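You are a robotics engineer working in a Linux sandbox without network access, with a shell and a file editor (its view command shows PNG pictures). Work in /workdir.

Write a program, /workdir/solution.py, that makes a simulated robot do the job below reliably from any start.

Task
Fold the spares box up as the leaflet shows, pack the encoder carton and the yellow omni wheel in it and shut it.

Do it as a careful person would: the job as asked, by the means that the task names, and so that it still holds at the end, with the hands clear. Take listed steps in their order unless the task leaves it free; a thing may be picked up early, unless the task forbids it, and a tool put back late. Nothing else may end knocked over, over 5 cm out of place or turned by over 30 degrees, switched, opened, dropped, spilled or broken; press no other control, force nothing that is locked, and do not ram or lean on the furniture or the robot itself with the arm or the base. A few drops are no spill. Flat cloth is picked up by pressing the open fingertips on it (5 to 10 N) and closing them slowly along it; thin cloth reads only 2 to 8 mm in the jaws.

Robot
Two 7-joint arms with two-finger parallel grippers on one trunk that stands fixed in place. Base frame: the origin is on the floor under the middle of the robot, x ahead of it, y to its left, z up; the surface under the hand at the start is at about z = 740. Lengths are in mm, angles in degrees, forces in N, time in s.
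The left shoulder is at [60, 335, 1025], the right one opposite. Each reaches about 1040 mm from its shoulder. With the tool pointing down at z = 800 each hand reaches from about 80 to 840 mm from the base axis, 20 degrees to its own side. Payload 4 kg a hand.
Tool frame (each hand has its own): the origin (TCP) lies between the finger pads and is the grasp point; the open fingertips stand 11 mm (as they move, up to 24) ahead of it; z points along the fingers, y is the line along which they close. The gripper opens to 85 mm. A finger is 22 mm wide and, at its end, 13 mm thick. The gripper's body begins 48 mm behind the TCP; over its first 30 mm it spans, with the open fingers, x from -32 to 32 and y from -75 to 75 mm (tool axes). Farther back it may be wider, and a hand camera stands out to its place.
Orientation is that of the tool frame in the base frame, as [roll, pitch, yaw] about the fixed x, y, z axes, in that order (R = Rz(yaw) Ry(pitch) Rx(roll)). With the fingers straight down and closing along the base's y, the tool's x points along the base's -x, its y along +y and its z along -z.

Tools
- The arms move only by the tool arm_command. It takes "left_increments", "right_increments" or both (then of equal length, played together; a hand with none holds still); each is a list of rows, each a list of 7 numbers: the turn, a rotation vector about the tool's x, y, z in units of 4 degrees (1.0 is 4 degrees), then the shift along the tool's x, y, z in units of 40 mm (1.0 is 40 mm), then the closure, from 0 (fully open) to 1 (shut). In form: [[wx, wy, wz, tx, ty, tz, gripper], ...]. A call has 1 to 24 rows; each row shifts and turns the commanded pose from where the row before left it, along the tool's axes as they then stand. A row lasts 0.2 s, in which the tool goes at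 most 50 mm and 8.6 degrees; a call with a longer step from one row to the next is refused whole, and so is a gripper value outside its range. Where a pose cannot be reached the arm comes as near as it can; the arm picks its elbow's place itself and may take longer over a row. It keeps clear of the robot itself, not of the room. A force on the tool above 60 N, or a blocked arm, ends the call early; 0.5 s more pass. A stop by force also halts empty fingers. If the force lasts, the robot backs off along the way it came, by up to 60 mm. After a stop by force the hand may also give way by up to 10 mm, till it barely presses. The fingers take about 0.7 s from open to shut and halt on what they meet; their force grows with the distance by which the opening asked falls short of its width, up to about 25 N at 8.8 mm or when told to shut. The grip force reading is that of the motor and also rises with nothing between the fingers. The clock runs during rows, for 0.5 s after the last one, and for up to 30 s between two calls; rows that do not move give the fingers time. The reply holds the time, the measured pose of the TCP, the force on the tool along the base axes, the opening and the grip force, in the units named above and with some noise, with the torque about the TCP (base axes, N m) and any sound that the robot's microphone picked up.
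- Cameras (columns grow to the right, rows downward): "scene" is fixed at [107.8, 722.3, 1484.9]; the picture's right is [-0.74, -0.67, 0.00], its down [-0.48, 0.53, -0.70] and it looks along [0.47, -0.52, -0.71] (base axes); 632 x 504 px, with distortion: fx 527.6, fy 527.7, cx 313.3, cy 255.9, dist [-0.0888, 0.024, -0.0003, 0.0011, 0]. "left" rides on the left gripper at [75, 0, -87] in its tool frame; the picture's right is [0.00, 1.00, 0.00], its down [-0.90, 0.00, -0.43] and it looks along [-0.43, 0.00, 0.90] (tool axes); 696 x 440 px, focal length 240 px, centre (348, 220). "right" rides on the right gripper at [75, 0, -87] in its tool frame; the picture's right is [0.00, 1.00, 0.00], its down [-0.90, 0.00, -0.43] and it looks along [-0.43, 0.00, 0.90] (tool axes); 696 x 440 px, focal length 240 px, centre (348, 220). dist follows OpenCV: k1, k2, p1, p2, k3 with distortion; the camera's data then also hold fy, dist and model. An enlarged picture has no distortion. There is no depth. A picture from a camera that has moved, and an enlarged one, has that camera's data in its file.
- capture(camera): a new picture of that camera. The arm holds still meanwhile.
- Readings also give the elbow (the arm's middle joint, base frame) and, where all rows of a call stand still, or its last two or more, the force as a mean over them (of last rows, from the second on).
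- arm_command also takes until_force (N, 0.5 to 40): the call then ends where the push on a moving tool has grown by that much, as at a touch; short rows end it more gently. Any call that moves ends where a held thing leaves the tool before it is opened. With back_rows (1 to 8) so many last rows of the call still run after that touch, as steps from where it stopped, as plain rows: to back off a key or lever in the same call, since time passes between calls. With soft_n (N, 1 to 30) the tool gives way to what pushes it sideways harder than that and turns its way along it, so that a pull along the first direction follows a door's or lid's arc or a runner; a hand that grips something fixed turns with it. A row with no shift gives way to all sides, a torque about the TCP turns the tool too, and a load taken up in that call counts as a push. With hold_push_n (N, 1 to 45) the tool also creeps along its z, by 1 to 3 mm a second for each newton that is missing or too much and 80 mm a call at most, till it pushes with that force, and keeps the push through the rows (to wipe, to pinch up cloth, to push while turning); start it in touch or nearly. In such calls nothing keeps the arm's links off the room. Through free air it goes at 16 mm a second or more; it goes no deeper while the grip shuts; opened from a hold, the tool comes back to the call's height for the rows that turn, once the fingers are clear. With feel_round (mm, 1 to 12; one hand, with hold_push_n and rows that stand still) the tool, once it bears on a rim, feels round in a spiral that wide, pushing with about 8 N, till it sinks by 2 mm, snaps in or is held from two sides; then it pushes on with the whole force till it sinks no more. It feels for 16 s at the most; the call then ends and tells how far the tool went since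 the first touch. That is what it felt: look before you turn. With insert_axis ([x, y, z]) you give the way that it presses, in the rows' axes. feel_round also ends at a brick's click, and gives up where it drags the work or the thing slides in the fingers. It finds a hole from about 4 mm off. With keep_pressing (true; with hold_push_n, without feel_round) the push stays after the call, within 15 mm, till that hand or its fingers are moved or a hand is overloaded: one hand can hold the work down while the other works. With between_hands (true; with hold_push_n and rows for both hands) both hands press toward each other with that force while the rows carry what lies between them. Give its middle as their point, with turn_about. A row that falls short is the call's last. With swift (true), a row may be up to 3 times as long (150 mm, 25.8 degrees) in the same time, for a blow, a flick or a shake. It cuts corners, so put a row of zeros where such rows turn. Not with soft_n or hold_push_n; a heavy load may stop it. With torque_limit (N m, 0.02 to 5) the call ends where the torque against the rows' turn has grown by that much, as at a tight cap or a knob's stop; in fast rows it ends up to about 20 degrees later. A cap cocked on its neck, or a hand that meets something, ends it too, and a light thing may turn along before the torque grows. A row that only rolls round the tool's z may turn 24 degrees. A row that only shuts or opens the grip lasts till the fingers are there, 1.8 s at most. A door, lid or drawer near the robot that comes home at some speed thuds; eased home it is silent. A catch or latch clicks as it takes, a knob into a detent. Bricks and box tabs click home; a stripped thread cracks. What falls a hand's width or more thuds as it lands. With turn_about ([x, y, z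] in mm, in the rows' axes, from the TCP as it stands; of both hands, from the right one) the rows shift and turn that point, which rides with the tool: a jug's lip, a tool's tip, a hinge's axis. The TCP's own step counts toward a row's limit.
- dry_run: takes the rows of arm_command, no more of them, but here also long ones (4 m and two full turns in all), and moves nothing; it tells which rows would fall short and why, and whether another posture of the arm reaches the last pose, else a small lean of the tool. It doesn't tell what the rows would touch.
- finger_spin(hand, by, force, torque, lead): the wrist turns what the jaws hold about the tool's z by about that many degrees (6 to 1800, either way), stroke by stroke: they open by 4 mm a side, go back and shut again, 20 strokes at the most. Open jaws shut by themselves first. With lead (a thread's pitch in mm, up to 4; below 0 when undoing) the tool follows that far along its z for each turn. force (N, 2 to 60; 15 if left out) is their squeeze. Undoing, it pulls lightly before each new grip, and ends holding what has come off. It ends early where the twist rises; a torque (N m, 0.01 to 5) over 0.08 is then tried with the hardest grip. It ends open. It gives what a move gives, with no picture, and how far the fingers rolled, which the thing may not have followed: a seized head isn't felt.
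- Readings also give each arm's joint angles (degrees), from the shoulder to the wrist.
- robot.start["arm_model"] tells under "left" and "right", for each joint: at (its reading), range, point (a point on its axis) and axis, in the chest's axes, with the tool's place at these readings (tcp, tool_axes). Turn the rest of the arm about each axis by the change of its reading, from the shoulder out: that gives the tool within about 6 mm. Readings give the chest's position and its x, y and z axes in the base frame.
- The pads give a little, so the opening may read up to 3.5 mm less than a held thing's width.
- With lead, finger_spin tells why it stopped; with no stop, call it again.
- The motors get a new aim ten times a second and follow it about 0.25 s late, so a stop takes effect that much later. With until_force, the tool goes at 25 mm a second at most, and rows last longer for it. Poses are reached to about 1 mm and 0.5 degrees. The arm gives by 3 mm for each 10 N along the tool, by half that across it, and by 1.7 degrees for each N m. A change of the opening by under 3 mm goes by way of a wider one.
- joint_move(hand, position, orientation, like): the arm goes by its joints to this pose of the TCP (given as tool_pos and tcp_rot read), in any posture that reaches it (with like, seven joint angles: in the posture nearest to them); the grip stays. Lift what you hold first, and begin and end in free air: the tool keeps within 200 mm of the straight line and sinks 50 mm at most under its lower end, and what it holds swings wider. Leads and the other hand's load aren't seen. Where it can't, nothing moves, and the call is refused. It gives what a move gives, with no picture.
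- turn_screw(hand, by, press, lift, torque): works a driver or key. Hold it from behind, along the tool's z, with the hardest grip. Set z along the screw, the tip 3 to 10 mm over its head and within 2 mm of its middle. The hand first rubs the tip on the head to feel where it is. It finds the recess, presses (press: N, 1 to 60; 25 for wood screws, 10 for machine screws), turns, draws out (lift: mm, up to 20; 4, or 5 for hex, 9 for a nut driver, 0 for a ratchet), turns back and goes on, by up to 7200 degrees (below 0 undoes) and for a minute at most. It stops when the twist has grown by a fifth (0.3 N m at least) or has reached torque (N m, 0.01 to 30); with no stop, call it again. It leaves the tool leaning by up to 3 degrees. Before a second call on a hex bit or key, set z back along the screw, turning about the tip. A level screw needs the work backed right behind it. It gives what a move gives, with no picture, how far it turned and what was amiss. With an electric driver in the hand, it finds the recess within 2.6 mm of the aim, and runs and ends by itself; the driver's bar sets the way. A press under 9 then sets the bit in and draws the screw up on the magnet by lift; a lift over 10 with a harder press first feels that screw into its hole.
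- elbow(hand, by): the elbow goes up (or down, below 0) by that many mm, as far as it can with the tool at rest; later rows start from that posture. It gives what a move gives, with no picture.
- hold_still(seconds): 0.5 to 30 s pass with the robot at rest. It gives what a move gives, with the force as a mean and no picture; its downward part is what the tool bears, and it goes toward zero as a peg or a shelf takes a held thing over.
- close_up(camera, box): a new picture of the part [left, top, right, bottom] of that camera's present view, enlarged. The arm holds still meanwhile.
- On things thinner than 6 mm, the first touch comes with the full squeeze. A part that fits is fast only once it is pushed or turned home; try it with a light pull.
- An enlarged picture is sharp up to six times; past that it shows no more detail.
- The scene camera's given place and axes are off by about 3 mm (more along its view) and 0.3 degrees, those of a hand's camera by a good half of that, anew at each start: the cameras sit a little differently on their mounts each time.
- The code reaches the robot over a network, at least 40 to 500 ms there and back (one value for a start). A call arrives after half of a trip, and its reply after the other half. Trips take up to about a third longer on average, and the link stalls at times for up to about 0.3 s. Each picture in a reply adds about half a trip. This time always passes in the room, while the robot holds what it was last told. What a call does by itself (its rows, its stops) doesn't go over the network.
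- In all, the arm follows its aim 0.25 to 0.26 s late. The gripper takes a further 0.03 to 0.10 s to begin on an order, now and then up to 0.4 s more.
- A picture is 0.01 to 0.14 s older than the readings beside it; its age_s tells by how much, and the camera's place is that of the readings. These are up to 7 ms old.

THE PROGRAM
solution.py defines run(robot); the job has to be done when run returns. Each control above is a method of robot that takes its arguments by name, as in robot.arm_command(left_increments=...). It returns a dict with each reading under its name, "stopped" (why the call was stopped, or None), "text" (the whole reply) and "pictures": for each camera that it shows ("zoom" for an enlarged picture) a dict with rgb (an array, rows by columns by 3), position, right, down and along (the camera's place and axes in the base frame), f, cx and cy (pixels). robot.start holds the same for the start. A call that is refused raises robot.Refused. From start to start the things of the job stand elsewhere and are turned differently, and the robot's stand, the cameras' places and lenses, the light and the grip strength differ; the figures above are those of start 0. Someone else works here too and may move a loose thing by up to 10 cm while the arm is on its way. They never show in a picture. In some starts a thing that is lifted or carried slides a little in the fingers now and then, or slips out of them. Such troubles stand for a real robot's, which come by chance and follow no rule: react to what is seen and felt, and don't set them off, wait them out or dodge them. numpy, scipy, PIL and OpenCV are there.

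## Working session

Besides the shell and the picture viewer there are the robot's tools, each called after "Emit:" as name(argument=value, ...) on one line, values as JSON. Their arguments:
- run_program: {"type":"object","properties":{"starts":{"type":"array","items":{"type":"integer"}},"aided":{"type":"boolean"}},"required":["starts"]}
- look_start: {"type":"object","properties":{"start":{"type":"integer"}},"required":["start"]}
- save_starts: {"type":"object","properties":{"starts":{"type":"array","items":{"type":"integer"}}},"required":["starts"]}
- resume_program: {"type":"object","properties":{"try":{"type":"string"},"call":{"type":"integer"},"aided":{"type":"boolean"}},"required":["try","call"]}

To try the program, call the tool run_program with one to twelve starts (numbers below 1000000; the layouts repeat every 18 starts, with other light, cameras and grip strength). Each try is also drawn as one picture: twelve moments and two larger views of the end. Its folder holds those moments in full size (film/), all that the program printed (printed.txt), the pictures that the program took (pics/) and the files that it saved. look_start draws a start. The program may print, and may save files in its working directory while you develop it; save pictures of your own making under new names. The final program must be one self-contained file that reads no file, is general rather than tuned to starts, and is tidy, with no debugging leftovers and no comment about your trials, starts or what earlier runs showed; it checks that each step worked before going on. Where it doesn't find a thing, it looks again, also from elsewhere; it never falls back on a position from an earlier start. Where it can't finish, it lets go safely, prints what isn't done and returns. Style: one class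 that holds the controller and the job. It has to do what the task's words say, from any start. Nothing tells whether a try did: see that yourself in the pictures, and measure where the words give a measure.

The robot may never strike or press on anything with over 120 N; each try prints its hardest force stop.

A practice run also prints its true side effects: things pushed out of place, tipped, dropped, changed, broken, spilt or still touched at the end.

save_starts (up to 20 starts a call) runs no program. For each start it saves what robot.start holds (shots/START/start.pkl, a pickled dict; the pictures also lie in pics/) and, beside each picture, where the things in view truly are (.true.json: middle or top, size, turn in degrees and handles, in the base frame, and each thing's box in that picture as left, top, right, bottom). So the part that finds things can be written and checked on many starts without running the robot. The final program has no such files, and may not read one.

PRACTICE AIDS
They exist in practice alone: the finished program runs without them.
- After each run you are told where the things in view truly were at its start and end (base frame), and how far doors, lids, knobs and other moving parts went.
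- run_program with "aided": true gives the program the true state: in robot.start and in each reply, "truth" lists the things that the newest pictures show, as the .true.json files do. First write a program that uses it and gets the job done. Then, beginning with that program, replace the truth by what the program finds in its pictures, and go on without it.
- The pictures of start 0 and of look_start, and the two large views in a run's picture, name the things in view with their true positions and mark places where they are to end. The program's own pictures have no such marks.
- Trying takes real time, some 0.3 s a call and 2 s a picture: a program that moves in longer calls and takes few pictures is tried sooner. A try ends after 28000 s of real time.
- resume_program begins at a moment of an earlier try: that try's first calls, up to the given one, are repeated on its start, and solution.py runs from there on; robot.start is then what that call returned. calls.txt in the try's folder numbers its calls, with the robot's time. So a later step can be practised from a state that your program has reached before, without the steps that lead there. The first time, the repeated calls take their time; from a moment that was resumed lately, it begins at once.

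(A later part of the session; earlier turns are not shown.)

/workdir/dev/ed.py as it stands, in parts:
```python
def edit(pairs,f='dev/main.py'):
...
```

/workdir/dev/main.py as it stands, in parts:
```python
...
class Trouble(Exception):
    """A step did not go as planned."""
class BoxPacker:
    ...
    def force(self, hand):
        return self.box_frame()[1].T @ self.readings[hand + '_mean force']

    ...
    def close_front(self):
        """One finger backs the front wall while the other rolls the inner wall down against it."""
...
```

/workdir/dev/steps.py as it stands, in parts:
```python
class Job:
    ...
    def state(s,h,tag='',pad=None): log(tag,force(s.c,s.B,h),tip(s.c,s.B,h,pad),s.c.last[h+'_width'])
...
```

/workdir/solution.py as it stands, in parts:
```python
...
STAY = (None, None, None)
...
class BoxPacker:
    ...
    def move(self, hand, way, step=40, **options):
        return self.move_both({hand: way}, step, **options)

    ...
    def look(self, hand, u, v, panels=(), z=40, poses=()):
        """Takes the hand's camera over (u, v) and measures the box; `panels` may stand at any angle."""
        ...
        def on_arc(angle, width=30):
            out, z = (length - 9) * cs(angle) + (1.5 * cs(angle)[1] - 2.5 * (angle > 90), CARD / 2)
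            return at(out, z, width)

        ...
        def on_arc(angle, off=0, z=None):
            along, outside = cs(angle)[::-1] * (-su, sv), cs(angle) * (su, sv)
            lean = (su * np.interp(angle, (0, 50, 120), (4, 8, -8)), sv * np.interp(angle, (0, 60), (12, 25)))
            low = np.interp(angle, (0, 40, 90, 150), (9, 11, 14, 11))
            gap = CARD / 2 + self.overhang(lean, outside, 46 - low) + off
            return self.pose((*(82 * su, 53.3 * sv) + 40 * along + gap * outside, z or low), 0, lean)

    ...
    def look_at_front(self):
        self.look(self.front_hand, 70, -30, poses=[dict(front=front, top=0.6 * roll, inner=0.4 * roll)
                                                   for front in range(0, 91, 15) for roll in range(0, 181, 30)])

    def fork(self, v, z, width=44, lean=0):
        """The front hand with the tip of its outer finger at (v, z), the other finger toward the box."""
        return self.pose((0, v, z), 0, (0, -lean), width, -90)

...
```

```bash
cd /workdir && sed -n '860,1400p' dev/main.py
```

```text
        self.move(hand, [fork(-59.5, 39, lean=lean) for lean in range(40, -1, -5)] + [STAY] * 2)
        for stretch in (((34, 44), (30, 41), (21, 37)), ((13, 34), (5, 34))):
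            if self.force(hand)[2] > 15:
                raise Trouble('the inner wall meets something')
            self.move(hand, [fork(-59.5, z, width) for z, width in stretch] + [STAY] * 2, 5)
        for _ in range(3):
            # the fingers rise as they close, or their friction would wedge the tabs on the floor
            self.move(hand, [fork(-59.5, z, width) for z, width in ((4.5, 30), (5, 26), (7, 22), (9, 18), (11, 14))]
                      + [STAY] * 3)
            closed = self.readings[hand + '_width'] < 18
            if closed:
                self.move(hand, [fork(-53, 11, 0)] + [STAY] * 3)
                break
            self.move(hand, [fork(-59.5, z, 35) for z in (11, 11, 4.5)])
        self.move(hand, [fork(-66, z, 30 if closed else 50) for z in (11, 11, 11, 70)], 30)
        return closed

    def lock_front(self, attempt):
        """Closes the double wall and presses on it till both tabs click into their slots."""
        hand = self.front_hand
        self.hold(self.lid_hand, 0, 43, push=35, lean=43, width=0)
        if self.close_front():
            self.move(hand, [self.pose((0, -51, z), 0) for z in (70, 70, 56)])
            for z in range(50, 37, -3):
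                if self.clicks < 2:
                    self.move(hand, [self.pose((0, -51, z), 0), STAY, STAY])
        if self.clicks < 2:
            self.look_at_front()
            return False
        self.state.update(LOCKED)
        self.bent = [name for name in self.bent if name not in LOCKED]
        self.look(hand, 70, -30)
        return True

    def fold_wing(self, attempt, su):
        name = ('wing', su)
        self.hold(self.front_hand, -15 * su, 111)
        self.fold_panel(self.lid_hand, name, (77 * su, 172), 39, 90, 166 + 5 * attempt, 5 + 10 * attempt)
        self.look(self.lid_hand, 0, 265, [name])
        return self.state[name] > 86

    def fold_flap(self, attempt):
        """The flap is creased only so far that it stays springy: that is what keeps the lid shut."""
        self.hold(self.front_hand, 0, 115, lean=35)
        self.fold_panel(self.lid_hand, 'flap', (0, 206.5), 38.5, 0, 98 + 6 * attempt, 0)
        self.look(self.lid_hand, 60, 290, ['flap'])
        return self.state['flap'] > 38

    @staticmethod
    def lid_point(back, lid, r, flap=None):
        """(v, z) on the outer face of the lid, or of its flap, r from that panel's hinge."""
        point, angle = (56.5, CARD / 2) + 47 * cs(back), back + lid
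        if flap is not None:
            point, angle = point + 103 * cs(angle), angle + flap
        return point + r * cs(angle) + CARD / 2 * cs(angle - 90)

    def behind_lid(self, v, z):
        return self.pose((0, v, z), 90, (0, 32), x=-11)

    def round_back(self, r, angle):
        return self.behind_lid(*(56.5, CARD / 2) + r * cs(angle))

    def raise_back(self, attempt):
        hand = self.lid_hand
        self.hold(self.front_hand, 0, 22, push=15, lean=35)

        def under_flap(angle, flap):
            return self.behind_lid(*self.lid_point(angle, 0.87 * angle, 20, flap))

        self.move(hand, [self.behind_lid(255, self.clear_z), self.behind_lid(255, 60), self.behind_lid(245, 17)])
        self.move(hand, [under_flap(angle, 58) for angle in (0, 4, 10, 17, 24, 32)] + [STAY] * 4, 20)
        self.move(hand, [under_flap(angle, 52) for angle in (22, 12, 4)]
                  + [self.behind_lid(240, 45), self.round_back(165, 6)], 25)
        self.move(hand, [self.round_back(145, 7), self.round_back(138, 12)]
                  + [self.round_back(134, angle) for angle in (20, 30, 40, 50, 60, 70, 80, 87)] + [STAY] * 4, 20)
        self.move(hand, [self.round_back(135, angle) for angle in (75, 62, 50, 33)]
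                  + [self.round_back(175, 30), self.behind_lid(220, 160)], 25)
        self.clear_z = 175
        self.state.update(back=36, lid=1)
        self.let_go()
        self.look(self.front_hand, 0, -40, ['back', 'lid'], z=0)
        return self.state['back'] + self.state['lid'] > 25

    # --------------------------------------------------------------- packing

    def search(self, name, hand):
        """Looks for a good from above its last place, then over the whole table."""
        self.rise(hand, 260)
        views = [self.shoot(hand)] if name in self.goods else []
        if not views or self.find_good(views[0], name) is None:
            views = self.survey()
        finds = [(self.find_good(view, name), view['position'][:2]) for view in views]
        finds = [(np.linalg.norm(found[:2] - eye), tuple(found)) for found, eye in finds if found is not None]
        if not finds:
            raise Trouble(f'the {name} is not to be seen')
        self.goods[name] = np.array(min(finds)[1])

    def grip_azimuth(self, name, hand):
        good = self.goods[name]
        if name == CARTON:
            return SIDE[hand] * 40 + wrap(good[2] - SIDE[hand] * 40, 180)
        azimuths = SIDE[hand] * np.arange(-45, 121, 15)
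        fingers = good[:2] + np.array([-55, 55])[:, None, None] * cs(azimuths + 90).T
        return azimuths[(np.minimum(lookup(self.room, fingers).min(0), 35) - abs(azimuths - SIDE[hand] * 90) / 10).argmax()]

    def pick(self, name, hand):
        """Grips a good and lifts it a little; returns the grip's azimuth."""
        self.rise(hand)
        for _ in range(8):
            x, y, turn, _ = self.goods[name]
            azimuth = self.grip_azimuth(name, hand)
            self.move(hand, [self.upright(x, y, z, azimuth) for z in (self.clear_z - 20, 55)])
            found = self.find_good(self.shoot(hand), name)
            if found is None:
                self.search(name, hand)
                continue
            self.goods[name] = found
            if np.linalg.norm(found[:2] - (x, y)) > 15:
                continue
            if name == CARTON:
                azimuth += wrap(found[2] - azimuth, 180)
            size = GOODS[name][1]
            position, axes, _ = self.upright(*found[:2], 4, azimuth, size)
            self.move(hand, [(position + (0, 0, 22), axes, min(size + 30, OPEN))], 15)
            if not self.move(hand, [(position, axes, None)], until_force=6)['stopped']:
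                self.move(hand, [(position, axes, 0)] + [STAY] * 4)
                self.carrying = True
                try:
                    self.move(hand, [(position + (0, 0, 15), axes, 0), STAY], 10)
                    if self.readings[hand + '_width'] > 12:
                        return azimuth
                except Trouble:
                    pass
            self.release(hand, OPEN)
        raise Trouble(f'the {name} cannot be picked up')

    def release(self, hand, width):
        self.carrying = False
        self.move(hand, [(None, None, width), STAY, STAY])
        self.move(hand, [self.raised(hand, self.aim[hand][0][2] - self.table + 25)], 15)
        self.rise(hand)

    def carry(self, name, hand, way, down):
        """Carries the gripped good along a way and sets it down; tells whether it stayed in the fingers."""
        grip = self.readings[hand + '_width']
        try:
            self.move(hand, way, 25)
            if self.readings[hand + '_width'] > 12:
                self.move(hand, [down], until_force=4)
                self.release(hand, min(grip + 6, OPEN))
                return True
        except Trouble:
            pass
        self.release(hand, OPEN)
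        self.goods[name][:2] = self.aim[hand][0][:2]
        return False

    def set_aside(self, name, hand, spot):
        self.stand_aside(self.other(hand))
        azimuth = self.pick(name, hand)
        x, y = self.goods[name][:2]
        line = np.linspace((x, y), spot, 20)
        z = 20 if lookup(self.room, line).min() > 45 and (self.goods_gaps(line) < 40).sum() == 1 else 65
        size = GOODS[name][1]
        way = [self.upright(*xy, height, azimuth, size)[:2] + (0,) for xy, height in
               (((x, y), z), (spot, z), (spot, 14), (spot, 4))]
        self.carry(name, hand, way[:-1], way[-1])
        self.search(name, hand)

    def in_tray(self, name):
        u, v = self.in_box(self.goods[name][:2])
        return abs(u) < 62 and abs(v - 2) < 32

    def look_inside(self, hand, names):
        view = self.look(hand, 0, 40 * self.outward(hand), z=0)
        for name in names:
            found = self.find_good(view, name, CARD)
            if found is None:
                self.search(name, hand)
            else:
                self.goods[name] = found

    def pack(self, attempt, name, u):
        """Brings a good into the tray at (u, 2)."""
        if name not in self.goods:
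            self.search(name, self.front_hand)
        hand = 'left' if self.goods[name][1] > self.state['y'] else 'right'
        self.stand_aside(self.other(hand))
        self.pick(name, hand)
        size, over = GOODS[name][1], 150 if hand == self.lid_hand else 70
        way = [self.pose((u, 2, z), 90 * self.outward(hand), width=size)[:2] + (0,) for z in (over, 58, 20, 6.5)]
        self.carry(name, hand, [self.raised(hand, over + tip_ahead(size))] + way[:-1], way[-1])
        self.look_inside(hand, [name])
        return self.in_tray(name)

    def push_carton_aside(self, attempt):
        """Slides the carton to the far side, a finger behind it and one outside the wall, to leave room."""
        hand = min(SIDE, key=lambda hand: np.linalg.norm(self.in_box(self.aim[hand][0][:2])))
        v = np.clip(self.in_box(self.goods[CARTON][:2])[1], -12, 16)

        def astride(u, z, width=OPEN):
            return self.pose((u, v, z), 90 * self.outward(hand), width=width, pad=0)

        self.move(hand, [astride(92, 160), astride(92, 30), astride(82.5, 30)])
        if not self.move(hand, [astride(82.5, 13)], until_force=4)['stopped']:
            self.move(hand, [astride(83.5, 13, width) for width in (80, 75, 70, 65, 60, 56, 56, 56)])
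        self.move(hand, [astride(87, 15, max(self.aim[hand][2], 64)), STAY, astride(88, 70, max(self.aim[hand][2], 64))], 20)
        self.look_inside(hand, [CARTON])
        return self.in_box(self.goods[CARTON][:2])[0] > 44

    # -------------------------------------------------------------- shutting

    def lower_lid(self, most_force):
        """One hand lowers the lid while the other steadies the box and then tucks the flap in."""
        hand, helper, point = self.lid_hand, self.front_hand, self.lid_point

        def in_front(v, z, lean=25):
            return self.pose((0, v, z), -90, (0, -lean), x=-11)

        def on_flap(lid, flap):
            return in_front(*point(90, lid, 28, flap))

        def on_lid(lid, camera=90):
            return self.pose((0, *point(90, lid, 80) + 11 * abs(cs(lid + 32)[0]) * cs(lid) - (2, 0)), camera, (0, 32))

        def spreading(width, lean, r):
            return self.pose((0, *point(90, 58, r)), 0, (0, lean), width, -90)

        def spanning(lid, z=38):
            """One finger on the lid and the other behind the back wall."""
            span = (58.3, z) - point(90, lid, 72)
            return self.pose((0, 58.3, z), 0, (0, np.degrees(np.arctan2(-span[1], span[0]))), np.hypot(*span), 90)

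        def together(way, helper_way):
            self.move_both({hand: way + [STAY] * 2, helper: helper_way + [STAY] * 2}, 20)
            if np.linalg.norm(self.force(hand)) > most_force:
                raise Trouble('the lid meets something')

        def shifted(pose, v, z, wider=0):
            return pose[0] + self.box_frame()[1] @ (0, v, z), pose[1], pose[2] + wider

        steady = [in_front(-70, 46, 38), in_front(-58.5, 44, 38)]
        self.move_both({hand: [self.raised(hand, self.clear_z), self.behind_lid(220, 160)],
                        helper: [self.raised(helper, self.clear_z), in_front(-80, 120, 38)]})
        if self.state['lid'] < 20:
            self.move_both({hand: [self.round_back(175, 30), self.round_back(135, 30)], helper: steady}, 30)
            together([self.round_back(135, angle) for angle in (42, 55, 65, 75, 85, 92)], [])
            together([on_lid(lid) for lid in (12, 25, 35, 45, 52, 58)], [])
            together([on_lid(58, camera=0)] + [spreading(width, 29, 76) for width in (10, 25, 40, 55, 70, OPEN)]
                     + [spreading(OPEN, 36, 72), spanning(58)], [])
        else:
            self.move_both({hand: [shifted(spanning(58), 100, z) for z in (100, 0)], helper: steady})
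            together([spanning(58)], [])
        if self.state['lid'] < 72:
            together([], [in_front(-85, 50, 38), in_front(-92, 95, 30), in_front(-75, 112), in_front(-50, 112)])
            together([], [on_flap(58, 50), on_flap(58, 60), on_flap(59, 70)])
            together([spanning(lid) for lid in (59, 61, 62, 63)],
                     [on_flap(60, 81), on_flap(61, 92), on_flap(62, 105), on_flap(63, 120)])
            together([spanning(lid) for lid in (66, 70, 74)],
                     [in_front(-36, 62), in_front(-38, 58), in_front(-40, 56.5)])
            together([spanning(78, 36), spanning(85, 33)], [in_front(-48, 58), in_front(-65, 62)])
        together([spanning(85, 33), spanning(90, 31)] + [STAY] * 8, [])
        self.move(hand, [shifted(self.aim[hand], v, z, 6) for v, z in ((4, 15), (30, 110))], 10)
        self.move(helper, [in_front(-100, 130)], 20)

    def shut(self, attempt):
        """Shuts the lid, then feels how high its front edge stands and looks that no inside shows."""
        hand = self.front_hand
        try:
            self.lower_lid(10 + 8 * attempt)
        except Trouble:
            self.draw_back()
        self.stand_aside(self.lid_hand)
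        self.move(hand, [self.raised(hand, self.clear_z), self.pose((0, -60, 160), -90, width=OPEN)])
        view = self.shoot(hand)
        origin, axes = self.box_frame()
        opening = np.array(list(product(range(-65, 66, 5), range(-40, 46, 5), [50]))) @ axes.T + origin
        columns, rows = self.project(view, opening).astype(int).T
        if np.mean(view['brown'][rows, columns]) > 0.2:
            self.measure(view, poses=[dict(back=back, lid=lid, flap=60)
                                      for back, lid in product(range(40, 91, 10), range(0, 61, 10))])
            return False
        self.move(hand, [self.pose((0, -30, z), -90) for z in (150, 125)])
        self.move(hand, [self.pose((0, -30, z), -90) for z in (65, 47)], 30, until_force=1.5)
        height = self.pad_tip(hand, 0)[2]
        self.rise(hand)
        self.state['lid'] = 90 - np.degrees(np.arctan((height - 50) / 86))
        return height < 55

    # --------------------------------------------------------------- the job

    def fold_sides(self):
        for su in (-1, 1):
            self.repeat(self.fold_side, su, tries=4)

    def fold_ears(self):
        for sv, su in product((-1, 1), (1, -1)):
            self.repeat(self.fold_ear, su, sv)

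    def fold_front(self):
        self.repeat(self.square_sides)
        self.repeat(self.crease_front)
        self.repeat(self.lock_front, tries=4)

    def fold_lid(self):
        for su in (1, -1):
            self.repeat(self.fold_wing, su, tries=4)
        self.repeat(self.fold_flap, tries=4)

    def fold_back(self):
        self.repeat(self.raise_back)

    def pack_carton(self):
        self.repeat(self.pack, CARTON, 24, tries=5)
        self.repeat(self.push_carton_aside)

    def pack_wheel(self):
        self.repeat(self.pack, WHEEL, -21, tries=5)

    def shut_box(self):
        self.repeat(self.shut)

    def steps(self):
        return [('laying the blank out', self.lay_out), ('folding the sides up', self.fold_sides),
                ('folding the ears in', self.fold_ears), ('locking the front wall', self.fold_front),
                ('folding the wings and the flap', self.fold_lid), ('raising the back wall', self.fold_back),
                ('packing the carton', self.pack_carton), ('packing the wheel', self.pack_wheel),
                ('shutting the box', self.shut_box)]

    def finish(self):
        """Lets go of everything and takes both hands away."""
        try:
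            self.carrying = False
            self.draw_back()
            for hand in SIDE:
                self.stand_aside(hand)
        except (Trouble, self.robot.Refused) as trouble:
            print(f'The hands could not be taken right away: {trouble}.')

    def run(self):
        steps = self.steps()
        try:
            while steps:
                steps[0][1]()
                steps.pop(0)
            print('The box is folded, packed and shut.')
        except (Trouble, self.robot.Refused) as trouble:
            print(f'Stopped: {trouble}. Not done: {", ".join(name for name, _ in steps)}.')
        self.finish()


def run(robot):
    BoxPacker(robot).run()
```

```bash
cd /workdir && cat dev/hook.py && cat dev/build.py && cat dev/sum.py && cat dev/ed.py && ls dev runs | head -100
```

```text
# ---- development hook ----
import pickle, base64, zlib, time as _time, traceback as _tb
np.set_printoptions(precision=1, suppress=True, linewidth=200)
LOG=open('log.txt','w')
def log(*a): print(*a,file=LOG,flush=True)
def short(n): return n if isinstance(n,str) else n[0][0].upper()+''.join('+-'[k<0] for k in n[1:])
class Dev(BoxPacker):
    def __init__(s,robot):
        s.cam0={k:v for k,v in robot.start['pictures'].get('scene',{}).items() if k!='rgb'}; s.T={}; s.n=0; s.keep(robot.start); super().__init__(robot)
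    def keep(s,r):
        for t in r.get('truth') or []: s.T[t['name'].replace('spares box ','')]=dict(t,t=s.n)
    def call(s,tool,**k):
        r=super().call(tool,**k); s.n+=1; s.keep(r)
        extra=[l[:150] for l in r['text'].split('\n') if l and not l.startswith(('left_','right_','time','chest','left joints','right joints','stops so far','picture'))]
        if extra and tool!='capture' and not ('left the tool' in extra[0] and not s.carrying): log('   !!',s.n,r['time'],extra)
        if tool=='arm_command':
            f={h[0]:r.get(h+'_mean force',r[h+'_wrist_force']) for h in SIDE if h+'_increments' in k}
            print(s.n,r['time'],_tb.extract_stack()[-4].name,*[f"{h} {np.round(s.box_frame()[1].T@v,1)}" for h,v in f.items()],*[r[h+'_width'] for h in SIDE if h[0] in f],*[f"hold {r[h+'_wrist_force'][2]:.0f}" for h in SIDE if s.held and s.held[0]==h],file=FLOG,flush=True)
            fn=_tb.extract_stack()[-4].name
            if fn in TRACE:
                h=[h for h in SIDE if h+'_increments' in k][0]
                for c in TRACE_CAMS:
                    c={'own':h,'other':s.other(h)}.get(c,c)
                    if c=='zoom':
                        p=s.scene_px(s.box_frame()[0]+(0,0,30)); q=s.robot.close_up(camera='scene',box=[int(x) for x in (*(p-(70,55)),*(p+(70,55)))])
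                    else: q=s.robot.capture(camera=c)
                    s.n+=1; s.keep(q)
                b=s.T['spares box']; e=s.in_box(np.array(b['centre'][:2],float))
                log('  ',s.n,fn,'F',np.round(s.box_frame()[1].T@f[h[0]],0),'w',r[h+'_width'],'tip',s.pad_tip(h,90),'box',e,' '.join(f"{short(n)}={s.true(n)['now']:.0f}" for n in TRACE[fn] if s.true(n) and s.true(n)['t']>s.n-len(TRACE_CAMS)))
        return r
    def scene_px(s,p):
        c=s.cam0; q=np.array([c['right'],c['down'],c['along']])@(p-c['position']); return q[:2]/q[2]*c['f']+(c['cx'],c['cy'])
    def true(s,n):
        lr=lambda su:'right' if su*s.flip>0 else 'left'
        k={'front':'front wall','top':'wall top','inner':'inner wall','back':'back wall','lid':'lid','flap':'lid flap'}.get(n) or \
          {'side':'%s side','wing':'%s lid wing','ear':'%s '+('back' if n[-1]>0 else 'front')+' ear'}[n[0]]%lr(n[1])
        return s.T.get(k)
    def report(s,tag,names=()):
        out=f"{s.n} {s.readings['time']:.0f}s {tag} {s.box_pose()}"
        b=s.T.get('spares box')
        if b: out+=f" err {np.array([s.state['x']-b['centre'][0],s.state['y']-b['centre'][1],wrap(s.state['heading']-90-b['yaw'])])}"+('' if b['t']==s.n else '?')
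        for n in s.bent:
            t=s.true(n); d=t and t['t']==s.n
            if n in names or (d and n[0]!='ear' and abs(t['now']-s.state[n])>7): out+=f" {short(n)}={s.state[n]:.0f}"+(f"/{t['now']:.0f}" if d else '')
        log(out)
    def measure(s,view,panels=(),poses=()):
        try: super().measure(view,panels,poses)
        finally: s.report(f'look {s.mismatch(view):.2f}',[*panels,*(poses[0] if poses else ())]); s.dump(view)
    def shut(s,a):
        r=super().shut(a); log(s.n,'shut',r,round(s.state['lid']),{n:s.true(n) and s.true(n)['now'] for n in ('back','lid','flap')}); return r
    def dump(s,view):
        d=s.render(view,s.state,(0,0,696,440),1); im=view['rgb'][...,::-1].copy()
        im[cv2.morphologyEx(d,cv2.MORPH_GRADIENT,np.ones((2,2)))>0]=(255,0,0); cv2.imwrite(f'fit{s.n:03d}.png',im)
        pickle.dump({k:v for k,v in vars(s).items() if k in('state','flip','bent','table_colour','table')},open(f'state{s.n:03d}.pkl','wb'))
    def find_flat(s,h): super().find_flat(h); s.report('flat')
    def calibrate(s): super().calibrate(); s.report('cal'); log('   ',np.array([s.state[k] for k in MOUNT]))
    def plan(s): w=super().plan(); log(s.n,'plan',w[0],w[len(w)//2],w[-1],f'{s.spot_cost(w[-1]):.1f}'); return w
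    def find_good(s,view,name,z=0):
        f=super().find_good(view,name,z); t=s.T.get(name) or s.T.get('yellow '+name)
        if view['position'][2]<1100: log(s.n,name,f,t and (t['centre'],t['yaw']),f is not None and s.in_box(f[:2]))
        return f
    def repeat(s,step,*a,**k):
        def st(i,*a):
            if i: log('RETRY',step.__name__,a,i)
            try: return step(i,*a)
            except Trouble as t: log('TROUBLE',s.n,step.__name__,t); raise
        super().repeat(st,*a,**k)
    def steps(s):
        def wrapped(k,f):
            def g():
                log(f'== step {k} {f.__name__} from call {s.n}')
                pickle.dump({a:v for a,v in vars(s).items() if a not in('robot','readings')},open(f'step{k}.pkl','wb')); f()
            return g
        return [(n,wrapped(k,f)) for k,(n,f) in enumerate(super().steps())][FIRST:LAST]
FLOG=open('forces.txt','w')
FIRST,LAST,SAVED=0,9,None
TRACE={}; TRACE_CAMS=['own']
def run(robot):
    d=Dev(robot)
    if SAVED and robot.start['time']>0:
        c=[pickle.loads(zlib.decompress(base64.b64decode(x))) for x in SAVED]
        vars(d).update(min(c,key=lambda v:sum(np.linalg.norm(v['aim'][h][0]-robot.start[h+'_tool_pos']) for h in SIDE)))
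    elif SAVED: globals()['FIRST']=0
    d.run(); log('cpu',_time.process_time())
import sys,glob,base64,zlib,pickle,os
# build.py [last step]  |  build.py last 'run glob' first   (resume);  dev/extra.py is appended if env X is set
a=sys.argv[1:]; s=open('dev/main.py').read()+open('dev/hook.py').read()
if a: s+=f'LAST={a[0]}\n'
if len(a)>1:
    saved=[]
    for g in a[1].split(','):
      for f in sorted(glob.glob(f'runs/{g}/step{a[2]}.pkl')):
        b=open(f,'rb').read(); saved.append(base64.b64encode(zlib.compress(b))); print(f.split('/')[1],pickle.loads(b)['n'],end='; ')
    s+=f'FIRST={a[2]}\nSAVED={saved!r}\n'
if os.environ.get('X'): s+=os.environ['X']+'\n'
open('solution.py','w').write(s); compile(s,'s','exec')
import sys,glob,re,os
# sum.py runno : one short paragraph per start
n=sys.argv[1] if len(sys.argv)>1 else sorted(os.listdir('runs'))[-1][:3]
for d in sorted(glob.glob(f'runs/{n}_*'),key=lambda d:int(d.split('start')[1])):
    if not os.path.exists(d+'/log.txt'): print('##',d,'no log'); continue
    L=open(d+'/log.txt').read().split('\n'); out=[]
    for l in L:
        if l.startswith(('RETRY','TROUBLE')) or ' shut ' in l: out.append('\n    '+l[:130]+'\n   ')
        elif l.startswith('   !!'):
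            m=re.match(r"   !! (\d+) \S+ ..(.*)",l); t=m.group(2)
            if 'as much as was asked' not in t and 'click' not in t: out.append(f'[{m.group(1)} {t[:70]}]')
        elif ' cal ' in l: out.append('cal '+l.split(' cal ')[1].split(' err')[0].replace('  ',' ')+' '+l.split()[1])
        elif ' look ' in l:
            a=re.findall(r'(\S+=\S+)',l); e=re.search(r'err \[(.*?)\]',l)
            out+=[x for x in a if not (x[0]=='E' and '=-' in x)]
            if e and max(abs(float(x)) for x in e.group(1).split())>3: out.append(f'ERR@{l.split()[0]}[{e.group(1)}]')
        elif re.match(r'\d+ (encoder|omni)',l):
            m=re.search(r'\[([^\[]*)\]$',l)
            if not m: out.append(l.split()[1][0]+'=None')
            elif max(abs(float(x)) for x in m.group(1).split())<70: out.append(l.split()[1][0]+'('+','.join(m.group(1).split())+')')
    print('##',d[5:],open(d+'/printed.txt').read().strip().split('\n')[-1][:70]); print('   ',' '.join(out))
def edit(pairs,f='dev/main.py'):
    s=open(f).read()
    for a,b in pairs:
        if isinstance(a,tuple):
            i=s.index(a[0]); j=s.index(a[1],i); s=s[:i]+b+s[j:]
        else:
            assert s.count(a)==1,(s.count(a),a); s=s.replace(a,b)
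    open(f,'w').write(s)
dev:
build.py
e1.py
e10.py
e11.py
e2.py
e3.py
e4.py
e5.py
e6.py
e7.py
e8.py
e9.py
ed.py
hook.py
lib.py
logs.sh
main.py
mont.py
rect.py
show.sh
steps.py
sum.py
x1.py

runs:
002_start6
003_start4
004_start4
005_start4
006_start4
007_start4
008_start4
009_start4
010_start4
011_start4
012_start4
013_start4
014_start15
015_start15
016_start15
017_start15
018_start15
019_start15
020_start15
021_start15
022_start15
023_start15
024_start15
025_start15
026_start15
027_start15
028_start15
029_start15
030_start15
031_start15
032_start15
033_start15
034_start15
035_start15
036_start15
037_start15
038_start15
039_start13
039_start14
039_start2
039_start8
040_start8
041_start13
041_start15
042_start0
042_start15
042_start7
043_start0
044_start7
045_start0
045_start15
045_start3
045_start7
046_start0
046_start15
046_start3
046_start9
047_start15
047_start16
047_start3
```

```bash
cd /workdir && cat > /tmp/e.py <<'EOF'
import sys; sys.path.insert(0,'dev')
from ed import edit
edit([
("""        self.move(hand, [on_arc(angle) for angle in (125, 100, 75, 60)] + [on_arc(60, z=85)], 25)
        self.state[name] = 75
        self.look(hand, 20 + 55 * su, 135 * sv, [name])
        return self.state[name] > 55
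""",
"""        self.move(hand, [on_arc(angle) for angle in (125, 100, 75, 60, 60)], 25)
        # the ear may spring back too far; after a gentle second push it stays about square
        self.move(hand, [on_arc(angle) for angle in (80, 100, 110, 110, 100, 90, 80, 70)] + [on_arc(70, z=85)], 25)
        self.state[name] = 80
        self.look(hand, 20 + 55 * su, 135 * sv, [name])
        return self.state[name] > (75 if sv < 0 else 55)
"""),
(("        under_edge = [(-158, 2)","        self.look_at_front()\n        return self.state['front'] > 25"),
"""        r = 32 - 8 * attempt
        under_edge = [(-158, 2), (-151, 2)] + [point(front, roll, 46) + (3.4, -8.8) for front, roll in
                                               ((0, 16), (1, 25), (2, 35), (3, 48), (3, 60), (4, 72))]
        self.move(hand, [fork(v, z, lean=12) for v, z in under_edge]
                  + [fork(*point(5, 82, r + 4), lean=12), fork(*point(6, 92, r + 3), 30, 12), STAY], 10)
        self.move(hand, [fork(*point(front, 96, r), 22, 12) for front in (16, 26, 36, 48, 60, 72, 82)]
                  + [fork(*point(82, 96, r), 0, 12)] + [STAY] * 2, 10)
        self.move(hand, [fork(*point(front, roll, r), 0, 12) for front, roll in ((75, 80), (60, 60), (40, 45), (20, 45))]
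                  + [fork(-150, 100, 0, 12)], 20)
"""),
])
EOF
python3 /tmp/e.py; grep -n "crease_front" -A32 runs/045_start7/solution.py 2>/dev/null | sed -n 1,60p; ls runs/045_start7 | head -20
```

```text
826:    def crease_front(self, attempt):
827-        """Curls the inner wall up and raises the front wall by it once; both spring half way back."""
828-        hand, point = self.front_hand, self.inner_wall_point
829-        self.hold(self.lid_hand, 0, 51, lean=43, width=0)
830-
831-        def behind(v, z, width=45):
832-            return self.pose((0, v, z), 0, (0, -12), width, -90)
833-
834-        if self.state['top'] + self.state['inner'] > 7:
835-            self.move(hand, [behind(-166, 120), behind(-166, 3)])
836-        elif not self.break_crease(hand, (0, -106), -90, 50.5, 0, ['top', 'inner']):
837-            self.look_at_front()
838-            return False
839-        lifted = [behind(*point(front, roll, 46) + (3.4, -8.8)) for front, roll in
840-                  ((0, 16), (1, 25), (2, 35), (3, 48), (3, 60), (4, 72))]
841-        self.move(hand, [behind(-158, 2), behind(-151, 2), *lifted, behind(*point(5, 82, 36)),
842-                         behind(*point(6, 92, 35), 30), STAY, STAY], 10)
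843-        self.move(hand, [behind(*point(front, 96, 32), 22) for front in (16, 28, 40, 52, 64, 75, 82)]
844-                  + [behind(*point(82, 96, 32), 0), STAY, STAY], 10)
845-        self.move(hand, [behind(*point(front, roll, 32), 0) for front, roll in ((75, 80), (60, 60), (40, 45), (20, 45))], 20)
846-        self.look_at_front()
847-        return self.state['front'] > 25
848-
849-    def lock_front(self, attempt):
850-        """One finger backs the front wall while the other rolls the inner wall down into its slots."""
851-        hand = self.front_hand
852-        self.hold(self.lid_hand, 0, 51, lean=43, width=0)
853-        clicks = self.clicks
854-
855-        def fork(v, z, width=44, lean=0):
856-            return self.pose((0, v, z), 0, (0, -lean), width, -90)
857-
858-        self.move(hand, [fork(-150, 110, lean=30), fork(-150, 39, lean=45), fork(-115, 39, lean=45)])
--
1139:        self.repeat(self.crease_front)
1140-        self.repeat(self.lock_front, tries=4)
1141-
1142-    def fold_lid(self):
1143-        for su in (1, -1):
1144-            self.repeat(self.fold_wing, su, tries=4)
1145-        self.repeat(self.fold_flap, tries=4)
1146-
1147-    def fold_back(self):
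1148-        self.repeat(self.raise_back)
1149-
1150-    def pack_carton(self):
1151-        self.repeat(self.pack, CARTON, 24, tries=5)
1152-        self.repeat(self.push_carton_aside)
1153-
1154-    def pack_wheel(self):
1155-        self.repeat(self.pack, WHEEL, -21, tries=5)
1156-
1157-    def shut_box(self):
1158-        self.repeat(self.shut)
1159-
1160-    def steps(self):
1161-        return [('laying the blank out', self.lay_out), ('folding the sides up', self.fold_sides),
1162-                ('folding the ears in', self.fold_ears), ('locking the front wall', self.fold_front),
1163-                ('folding the wings and the flap', self.fold_lid), ('raising the back wall', self.fold_back),
1164-                ('packing the carton', self.pack_carton), ('packing the wheel', self.pack_wheel),
calls.txt
film
film.png
fit056.png
fit063.png
fit072.png
fit079.png
fit089.png
fit094.png
fit103.png
fit108.png
fit117.png
fit121.png
fit127.png
fit146.png
fit164.png
fit170.png
fit179.png
fit185.png
fit195.png
```

```bash
cd /workdir && sed -n 855,890p runs/045_start7/solution.py
```

```text
        def fork(v, z, width=44, lean=0):
            return self.pose((0, v, z), 0, (0, -lean), width, -90)

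        self.move(hand, [fork(-150, 110, lean=30), fork(-150, 39, lean=45), fork(-115, 39, lean=45)])
        self.move(hand, [fork(-58.5, 39, lean=45), STAY, STAY], 10)
        self.move(hand, [fork(-58.5, 39, lean=lean) for lean in range(40, 19, -5)] + [STAY] * 2)
        self.move(hand, [fork(-58.5, 39, lean=lean) for lean in range(15, -1, -5)] + [STAY] * 2)
        for stretch in (((34, 44), (30, 40), (21, 36)), ((13, 32), (6, 29))):
            if self.force(hand)[2] > 15:
                raise Trouble('the inner wall meets something')
            self.move(hand, [fork(-58.5, z, width) for z, width in stretch] + [STAY] * 2, 5)
        self.move(hand, [fork(-58.5, 4.5, width) for width in (24, 19, 15, 11)] + [fork(-53, 5, 0)] + [STAY] * 3)
        self.move(hand, [self.pose((0, -53, z), 0, width=30) for z in (6, 6, 6, 70)], 30)
        self.look_at_front()
        if self.state['front'] < 80:
            return False
        self.move(hand, [self.pose((0, -51, z), 0) for z in (70, 70, 56)])
        for z in range(50, 37, -3):
            if self.clicks >= clicks + 2:
                break
            self.move(hand, [self.pose((0, -51, z), 0), STAY, STAY])
        if self.clicks < clicks + 2:
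            self.look_at_front()
            return False
        self.state.update(LOCKED)
        self.bent = [name for name in self.bent if name not in LOCKED]
        self.look(hand, 70, -30)
        return True

    def fold_wing(self, attempt, su):
        name = ('wing', su)
        self.hold(self.front_hand, -15 * su, 111)
        self.fold_panel(self.lid_hand, name, (77 * su, 172), 39, 90, 170 + 5 * attempt, 5 + 10 * attempt)
        self.look(self.lid_hand, 0, 265, [name])
        return self.state[name] > 86
```

```bash
cd /workdir && cat > /tmp/e.py <<'EOF'
import sys; sys.path.insert(0,'dev')
from ed import edit
edit([
(("    def close_front(self):","            closed = self.readings"),
'''    def close_front(self, span):
        """One finger backs the front wall while the other, `span` away, rolls the inner wall down against it."""
        hand, fork = self.front_hand, self.fork
        self.move(hand, [fork(-150, 110, span, 30), fork(-150, 39, span, 45), fork(-115, 39, span, 45)])
        self.move(hand, [fork(-59.5, 39, span, 45), STAY], 10)
        self.move(hand, [fork(-59.5, 39, span, lean) for lean in range(40, -1, -5)] + [STAY] * 2)
        for stretch in (((34, span), (30, span), (21, 36)), ((13, 36), (5, 36))):
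            if self.force(hand)[2] > 15:
                raise Trouble('the inner wall meets something')
            self.move(hand, [fork(-59.5, z, width) for z, width in stretch] + [STAY] * 2, 5)
        for _ in range(3):
            # the fingers rise as they close, or their friction would wedge the tabs on the floor
            self.move(hand, [fork(-59.5, z, width) for z, width in ((4.5, 32), (5, 28), (7, 24), (9, 20), (11, 14))]
                      + [STAY] * 3)
'''),
("if self.close_front():","if self.close_front(36 - 4 * attempt):"),
])
EOF
python3 /tmp/e.py; X="TRACE={n:['front','top','inner',('ear',1,-1),('ear',-1,-1)] for n in ('close_front','crease_front')}; TRACE_CAMS=['own']" python3 dev/build.py
```

```text
(no output)
```

Emit:
run_program(starts=[0,3,9,15], aided=true)

```text
start 0: the program ran to its end; ended at 503 s after 227 calls; force stops 0; side effects: none; picture: runs/048_start0/film.png
truly, at the start (base frame, mm): spares box middle [445.0, 248.0, 741.0], turned -153.0 degrees; encoder carton middle [499.0, 479.0, 749.0], turned -24.0 degrees; spares box inside top [446.0, 246.0, 743.0], turned -153.0 degrees; yellow omni wheel middle [499.0, -100.0, 748.0], turned -42.0 degrees; spares box right lid wing middle [434.0, 64.0, 741.0], turned to 0.0 degrees (shut 90.0, open 0.0); spares box right back ear middle [388.0, 129.0, 741.0], turned to 0.0 degrees (shut 90.0, open 0.0); spares box left front ear middle [501.0, 369.0, 741.0], turned to -0.0 degrees (shut 90.0, open 0.0); spares box lid middle [516.0, 110.0, 741.0], turned to -0.0 degrees (shut 90.0, open 0.0); spares box lid flap middle [549.0, 47.0, 741.0], turned to 0.0 degrees (shut 90.0, open 0.0); spares box right side middle [352.0, 200.0, 741.0], turned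 to -0.0 degrees (shut 90.0, open 0.0); spares box back wall middle [482.0, 176.0, 741.0], turned to -0.0 degrees (shut 90.0, open 0.0); spares box inner wall middle [384.0, 367.0, 741.0], turned to 0.0 degrees (shut 90.0, open 0.0); spares box wall top middle [396.0, 343.0, 741.0], turned to -0.0 degrees (shut 90.0, open 0.0); spares box left side middle [539.0, 296.0, 741.0], turned to -0.0 degrees (shut 90.0, open 0.0); orange ball middle [488.0, -210.0, 765.0], turned 71.0 degrees; spares box front wall middle [408.0, 319.0, 741.0], turned to -0.0 degrees (shut 90.0, open 0.0)
truly, at the end (base frame, mm): spares box middle [487.0, 50.0, 742.0], turned -1.0 degrees; encoder carton middle [499.0, 479.0, 749.0], turned -24.0 degrees; spares box inside top [487.0, 52.0, 743.0], turned -1.0 degrees; yellow omni wheel middle [618.0, -187.0, 748.0], turned -42.0 degrees; spares box lid flap middle [493.0, 276.0, 741.0], turned to 0.0 degrees (shut 90.0, open 0.0); orange ball middle [488.0, -210.0, 765.0], turned 71.0 degrees; spares box left lid wing middle [397.0, 211.0, 742.0], turned to 0.0 degrees (shut 90.0, open 0.0); ball dish middle [488.0, -210.0, 749.0], turned -112.0 degrees; spares box lid middle [491.0, 206.0, 742.0], turned to -0.0 degrees (shut 90.0, open 0.0); spares box right lid wing middle [585.0, 206.0, 742.0], turned to 0.1 degrees (shut 90.0, open 0.0); spares box back wall middle [489.0, 131.0, 742.0], turned to 0.2 degrees (shut 90.0, open 0.0); spares box left back ear middle [433.0, 108.0, 765.0], turned to 83.6 degrees (shut 90.0, open 0.0); spares box right back ear middle [553.0, 109.0, 772.0], turned to 75.3 degrees (shut 90.0, open 0.0)
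truly, parts that move: spares box right lid wing turns from 90 (shut) to 0 (open) degrees: 0 at the start, 0 to 0.1 on the way, 0.1 at the end; spares box right back ear turns from 90 (shut) to 0 (open) degrees: 0 at the start, -27.9 to 154.8 on the way, 75.3 at the end; spares box left front ear turns from 90 (shut) to 0 (open) degrees: -0 at the start, -55.4 to 162.5 on the way, 76.7 at the end; spares box lid turns from 90 (shut) to 0 (open) degrees: -0 at the start, -0.2 to 0.1 on the way, -0 at the end; spares box lid flap turns from 90 (shut) to 0 (open) degrees: 0 at the start, 0 to 0 on the way, 0 at the end; spares box right side turns from 90 (shut) to 0 (open) degrees: -0 at the start, -0.1 to 146.7 on the way, 71.9 at the end; spares box back wall turns from 90 (shut) to 0 (open) degrees: -0 at the start, -0.2 to 0.5 on the way, 0.2 at the end; spares box inner wall turns from 90 (shut) to 0 (open) degrees: 0 at the start, 0 to 23.4 on the way, 8.6 at the end
Stopped: it does not stay as it should. Not done: locking the front wall, folding the wings and the flap, raising the back wall, packing the carton, packing the wheel, shutting the box.

start 3: the program ran to its end; ended at 407 s after 222 calls; force stops 0; side effects: none; picture: runs/048_start3/film.png
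truly, at the start (base frame, mm): spares box middle [471.0, 153.0, 741.0], turned -179.0 degrees; encoder carton middle [464.0, 374.0, 749.0], turned -167.0 degrees; spares box inside top [471.0, 151.0, 743.0], turned -179.0 degrees; yellow omni wheel middle [336.0, -240.0, 748.0], turned 156.0 degrees; spares box inner wall middle [468.0, 287.0, 741.0], turned to 0.0 degrees (shut 90.0, open 0.0); spares box right lid wing middle [381.0, -7.0, 741.0], turned to 0.0 degrees (shut 90.0, open 0.0); spares box wall top middle [468.0, 260.0, 741.0], turned to -0.0 degrees (shut 90.0, open 0.0); leaflet middle [714.0, 240.0, 873.0], turned -85.0 degrees; spares box left front ear middle [574.0, 238.0, 741.0], turned to -0.0 degrees (shut 90.0, open 0.0); spares box front wall middle [469.0, 233.0, 741.0], turned to -0.0 degrees (shut 90.0, open 0.0); spares box right back ear middle [368.0, 71.0, 741.0], turned to 0.0 degrees (shut 90.0, open 0.0); spares box lid middle [475.0, -2.0, 741.0], turned to -0.0 degrees (shut 90.0, open 0.0); spares box lid flap middle [477.0, -73.0, 741.0], turned to 0.0 degrees (shut 90.0, open 0.0); spares box back wall middle [473.0, 73.0, 741.0], turned to -0.0 degrees (shut 90.0, open 0.0); spares box right side middle [366.0, 150.0, 741.0], turned to -0.0 degrees (shut 90.0, open 0.0); spares box right front ear middle [364.0, 233.0, 741.0], turned to -0.0 degrees (shut 90.0, open 0.0)
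truly, at the end (base frame, mm): spares box middle [446.0, 91.0, 741.0], turned -178.0 degrees; encoder carton middle [464.0, 374.0, 749.0], turned -167.0 degrees; spares box inside top [446.0, 89.0, 743.0], turned -178.0 degrees; yellow omni wheel middle [336.0, -240.0, 748.0], turned 156.0 degrees; spares box wall top middle [443.0, 177.0, 782.0], turned to 33.4 degrees (shut 90.0, open 0.0); spares box inner wall middle [443.0, 156.0, 794.0], turned to 71.8 degrees (shut 90.0, open 0.0); spares box front wall middle [443.0, 162.0, 760.0], turned to 51.5 degrees (shut 90.0, open 0.0); spares box right front ear middle [392.0, 142.0, 765.0], turned to 89.8 degrees (shut 90.0, open 0.0); spares box left front ear middle [497.0, 148.0, 767.0], turned to 84.7 degrees (shut 90.0, open 0.0); leaflet middle [717.0, 240.0, 873.0], turned -85.0 degrees; spares box lid flap middle [453.0, -135.0, 742.0], turned to -0.0 degrees (shut 90.0, open 0.0); spares box right side middle [364.0, 88.0, 765.0], turned to 90.5 degrees (shut 90.0, open 0.0); orange ball middle [635.0, -145.0, 765.0], turned 105.0 degrees; spares box left side middle [528.0, 93.0, 765.0], turned to 86.6 degrees (shut 90.0, open 0.0)
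truly, parts that move: spares box inner wall turns from 90 (shut) to 0 (open) degrees: 0 at the start, 0 to 121.6 on the way, 71.8 at the end; spares box right lid wing turns from 90 (shut) to 0 (open) degrees: 0 at the start, 0 to 0 on the way, 0 at the end; spares box wall top turns from 90 (shut) to 0 (open) degrees: -0 at the start, -0 to 61.5 on the way, 33.4 at the end; spares box left front ear turns from 90 (shut) to 0 (open) degrees: -0 at the start, -30.5 to 156 on the way, 84.7 at the end; spares box front wall turns from 90 (shut) to 0 (open) degrees: -0 at the start, -0.2 to 90.7 on the way, 51.5 at the end; spares box right back ear turns from 90 (shut) to 0 (open) degrees: 0 at the start, -59.7 to 158.6 on the way, 68 at the end; spares box lid turns from 90 (shut) to 0 (open) degrees: -0 at the start, -0.6 to -0 on the way, -0 at the end; spares box lid flap turns from 90 (shut) to 0 (open) degrees: 0 at the start, 0 to 0 on the way, -0 at the end
Stopped: it does not stay as it should. Not done: locking the front wall, folding the wings and the flap, raising the back wall, packing the carton, packing the wheel, shutting the box.

start 9: the program ran to its end; ended at 448 s after 244 calls; force stops 0; side effects: none; picture: runs/048_start9/film.png
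truly, at the start (base frame, mm): spares box middle [458.0, 42.0, 741.0], turned 43.0 degrees; encoder carton middle [577.0, 261.0, 749.0], turned 116.0 degrees; spares box inside top [457.0, 43.0, 743.0], turned 43.0 degrees; yellow omni wheel middle [354.0, -183.0, 748.0], turned 53.0 degrees; spares box left front ear middle [439.0, -90.0, 741.0], turned to -0.0 degrees (shut 90.0, open 0.0); spares box inner wall middle [550.0, -55.0, 741.0], turned to -0.0 degrees (shut 90.0, open 0.0); spares box wall top middle [532.0, -36.0, 741.0], turned to -0.0 degrees (shut 90.0, open 0.0); orange ball middle [548.0, -386.0, 765.0], turned 115.0 degrees; spares box front wall middle [514.0, -16.0, 741.0], turned to -0.0 degrees (shut 90.0, open 0.0); spares box right lid wing middle [418.0, 221.0, 741.0], turned to 0.0 degrees (shut 90.0, open 0.0); spares box right back ear middle [480.0, 172.0, 741.0], turned to 0.0 degrees (shut 90.0, open 0.0); ball dish middle [548.0, -386.0, 749.0], turned -68.0 degrees; spares box left side middle [382.0, -30.0, 741.0], turned to -0.0 degrees (shut 90.0, open 0.0); spares box right side middle [535.0, 114.0, 741.0], turned to -0.0 degrees (shut 90.0, open 0.0); spares box lid middle [352.0, 155.0, 741.0], turned to -0.0 degrees (shut 90.0, open 0.0); spares box back wall middle [403.0, 100.0, 741.0], turned to -0.0 degrees (shut 90.0, open 0.0)
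truly, at the end (base frame, mm): spares box middle [479.0, -25.0, 741.0], turned -3.0 degrees; encoder carton middle [577.0, 261.0, 749.0], turned 116.0 degrees; spares box inside top [479.0, -23.0, 743.0], turned -3.0 degrees; yellow omni wheel middle [371.0, -270.0, 748.0], turned 54.0 degrees; orange ball middle [548.0, -386.0, 765.0], turned 115.0 degrees; ball dish middle [548.0, -386.0, 749.0], turned -68.0 degrees; spares box lid flap middle [491.0, 200.0, 742.0], turned to -0.0 degrees (shut 90.0, open 0.0); spares box left lid wing middle [394.0, 138.0, 742.0], turned to 0.0 degrees (shut 90.0, open 0.0); spares box wall top middle [474.0, -111.0, 782.0], turned to 38.9 degrees (shut 90.0, open 0.0); spares box lid middle [487.0, 130.0, 742.0], turned to -0.4 degrees (shut 90.0, open 0.0); spares box inner wall middle [475.0, -89.0, 793.0], turned to 70.8 degrees (shut 90.0, open 0.0); spares box front wall middle [474.0, -96.0, 760.0], turned to 51.5 degrees (shut 90.0, open 0.0); spares box right lid wing middle [581.0, 127.0, 742.0], turned to 0.0 degrees (shut 90.0, open 0.0); spares box left front ear middle [423.0, -77.0, 766.0], turned to 86.2 degrees (shut 90.0, open 0.0)
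truly, parts that move: spares box left front ear turns from 90 (shut) to 0 (open) degrees: -0 at the start, -65.1 to 157.5 on the way, 86.2 at the end; spares box inner wall turns from 90 (shut) to 0 (open) degrees: -0 at the start, -0 to 121.7 on the way, 70.8 at the end; spares box wall top turns from 90 (shut) to 0 (open) degrees: -0 at the start, -0 to 74.3 on the way, 38.9 at the end; spares box front wall turns from 90 (shut) to 0 (open) degrees: -0 at the start, -0.1 to 90.6 on the way, 51.5 at the end; spares box right lid wing turns from 90 (shut) to 0 (open) degrees: 0 at the start, 0 to 0 on the way, 0 at the end; spares box right back ear turns from 90 (shut) to 0 (open) degrees: 0 at the start, -27.9 to 155.3 on the way, 80.3 at the end; spares box left side turns from 90 (shut) to 0 (open) degrees: -0 at the start, -0 to 156.7 on the way, 88.6 at the end; spares box right side turns from 90 (shut) to 0 (open) degrees: -0 at the start, -0 to 146.5 on the way, 86 at the end
Stopped: it does not stay as it should. Not done: locking the front wall, folding the wings and the flap, raising the back wall, packing the carton, packing the wheel, shutting the box.

start 15: the program ran to its end; ended at 218 s after 91 calls; force stops 0; side effects: none; picture: runs/048_start15/film.png
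truly, at the start (base frame, mm): spares box middle [464.0, -99.0, 741.0], turned 180.0 degrees; encoder carton middle [416.0, 211.0, 749.0], turned 123.0 degrees; spares box inside top [464.0, -101.0, 743.0], turned 180.0 degrees; yellow omni wheel middle [292.0, -497.0, 748.0], turned 161.0 degrees; spares box left front ear middle [569.0, -17.0, 741.0], turned to -0.0 degrees (shut 90.0, open 0.0); spares box inner wall middle [464.0, 34.0, 741.0], turned to 0.0 degrees (shut 90.0, open 0.0); spares box wall top middle [464.0, 8.0, 741.0], turned to -0.0 degrees (shut 90.0, open 0.0); spares box front wall middle [464.0, -19.0, 741.0], turned to -0.0 degrees (shut 90.0, open 0.0); spares box left side middle [569.0, -99.0, 741.0], turned to -0.0 degrees (shut 90.0, open 0.0); leaflet middle [787.0, -97.0, 873.0], turned -88.0 degrees; spares box right front ear middle [359.0, -17.0, 741.0], turned to -0.0 degrees (shut 90.0, open 0.0); spares box left back ear middle [569.0, -179.0, 741.0], turned to 0.0 degrees (shut 90.0, open 0.0); spares box right side middle [359.0, -99.0, 741.0], turned to -0.0 degrees (shut 90.0, open 0.0); spares box back wall middle [464.0, -179.0, 741.0], turned to -0.0 degrees (shut 90.0, open 0.0); orange ball middle [456.0, -405.0, 765.0], turned 106.0 degrees; spares box right back ear middle [359.0, -179.0, 741.0], turned to 0.0 degrees (shut 90.0, open 0.0)
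truly, at the end (base frame, mm): spares box middle [475.0, -43.0, 742.0], turned 177.0 degrees; encoder carton middle [416.0, 211.0, 749.0], turned 123.0 degrees; spares box inside top [475.0, -44.0, 743.0], turned 177.0 degrees; yellow omni wheel middle [292.0, -497.0, 748.0], turned 161.0 degrees; orange ball middle [456.0, -405.0, 765.0], turned 106.0 degrees; ball dish middle [456.0, -405.0, 749.0], turned -77.0 degrees; spares box lid flap middle [462.0, -268.0, 742.0], turned to 0.0 degrees (shut 90.0, open 0.0); spares box lid middle [466.0, -198.0, 742.0], turned to -0.2 degrees (shut 90.0, open 0.0); spares box right lid wing middle [372.0, -195.0, 742.0], turned to 0.0 degrees (shut 90.0, open 0.0); spares box left lid wing middle [560.0, -206.0, 742.0], turned to 0.0 degrees (shut 90.0, open 0.0); spares box right back ear middle [372.0, -113.0, 762.0], turned to -29.5 degrees (shut 90.0, open 0.0); spares box back wall middle [471.0, -123.0, 742.0], turned to 0.2 degrees (shut 90.0, open 0.0); spares box left back ear middle [560.0, -127.0, 764.0], turned to -12.0 degrees (shut 90.0, open 0.0)
truly, parts that move: spares box left front ear turns from 90 (shut) to 0 (open) degrees: -0 at the start, -27.9 to 157.2 on the way, 85.7 at the end; spares box inner wall turns from 90 (shut) to 0 (open) degrees: 0 at the start, 0 to 0 on the way, -0 at the end; spares box wall top turns from 90 (shut) to 0 (open) degrees: -0 at the start, -0 to -0 on the way, -0 at the end; spares box front wall turns from 90 (shut) to 0 (open) degrees: -0 at the start, -0 to 0.2 on the way, 0 at the end; spares box left side turns from 90 (shut) to 0 (open) degrees: -0 at the start, -0 to 146.6 on the way, 82.8 at the end; spares box right front ear turns from 90 (shut) to 0 (open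) degrees: -0 at the start, -58.5 to 161.2 on the way, 75.6 at the end; spares box left back ear turns from 90 (shut) to 0 (open) degrees: 0 at the start, -27.9 to 0.2 on the way, -12 at the end; spares box right side turns from 90 (shut) to 0 (open) degrees: -0 at the start, -0 to 154.6 on the way, 80 at the end
Stopped: it does not stay as it should. Not done: folding the ears in, locking the front wall, folding the wings and the flap, raising the back wall, packing the carton, packing the wheel, shutting the box.
```

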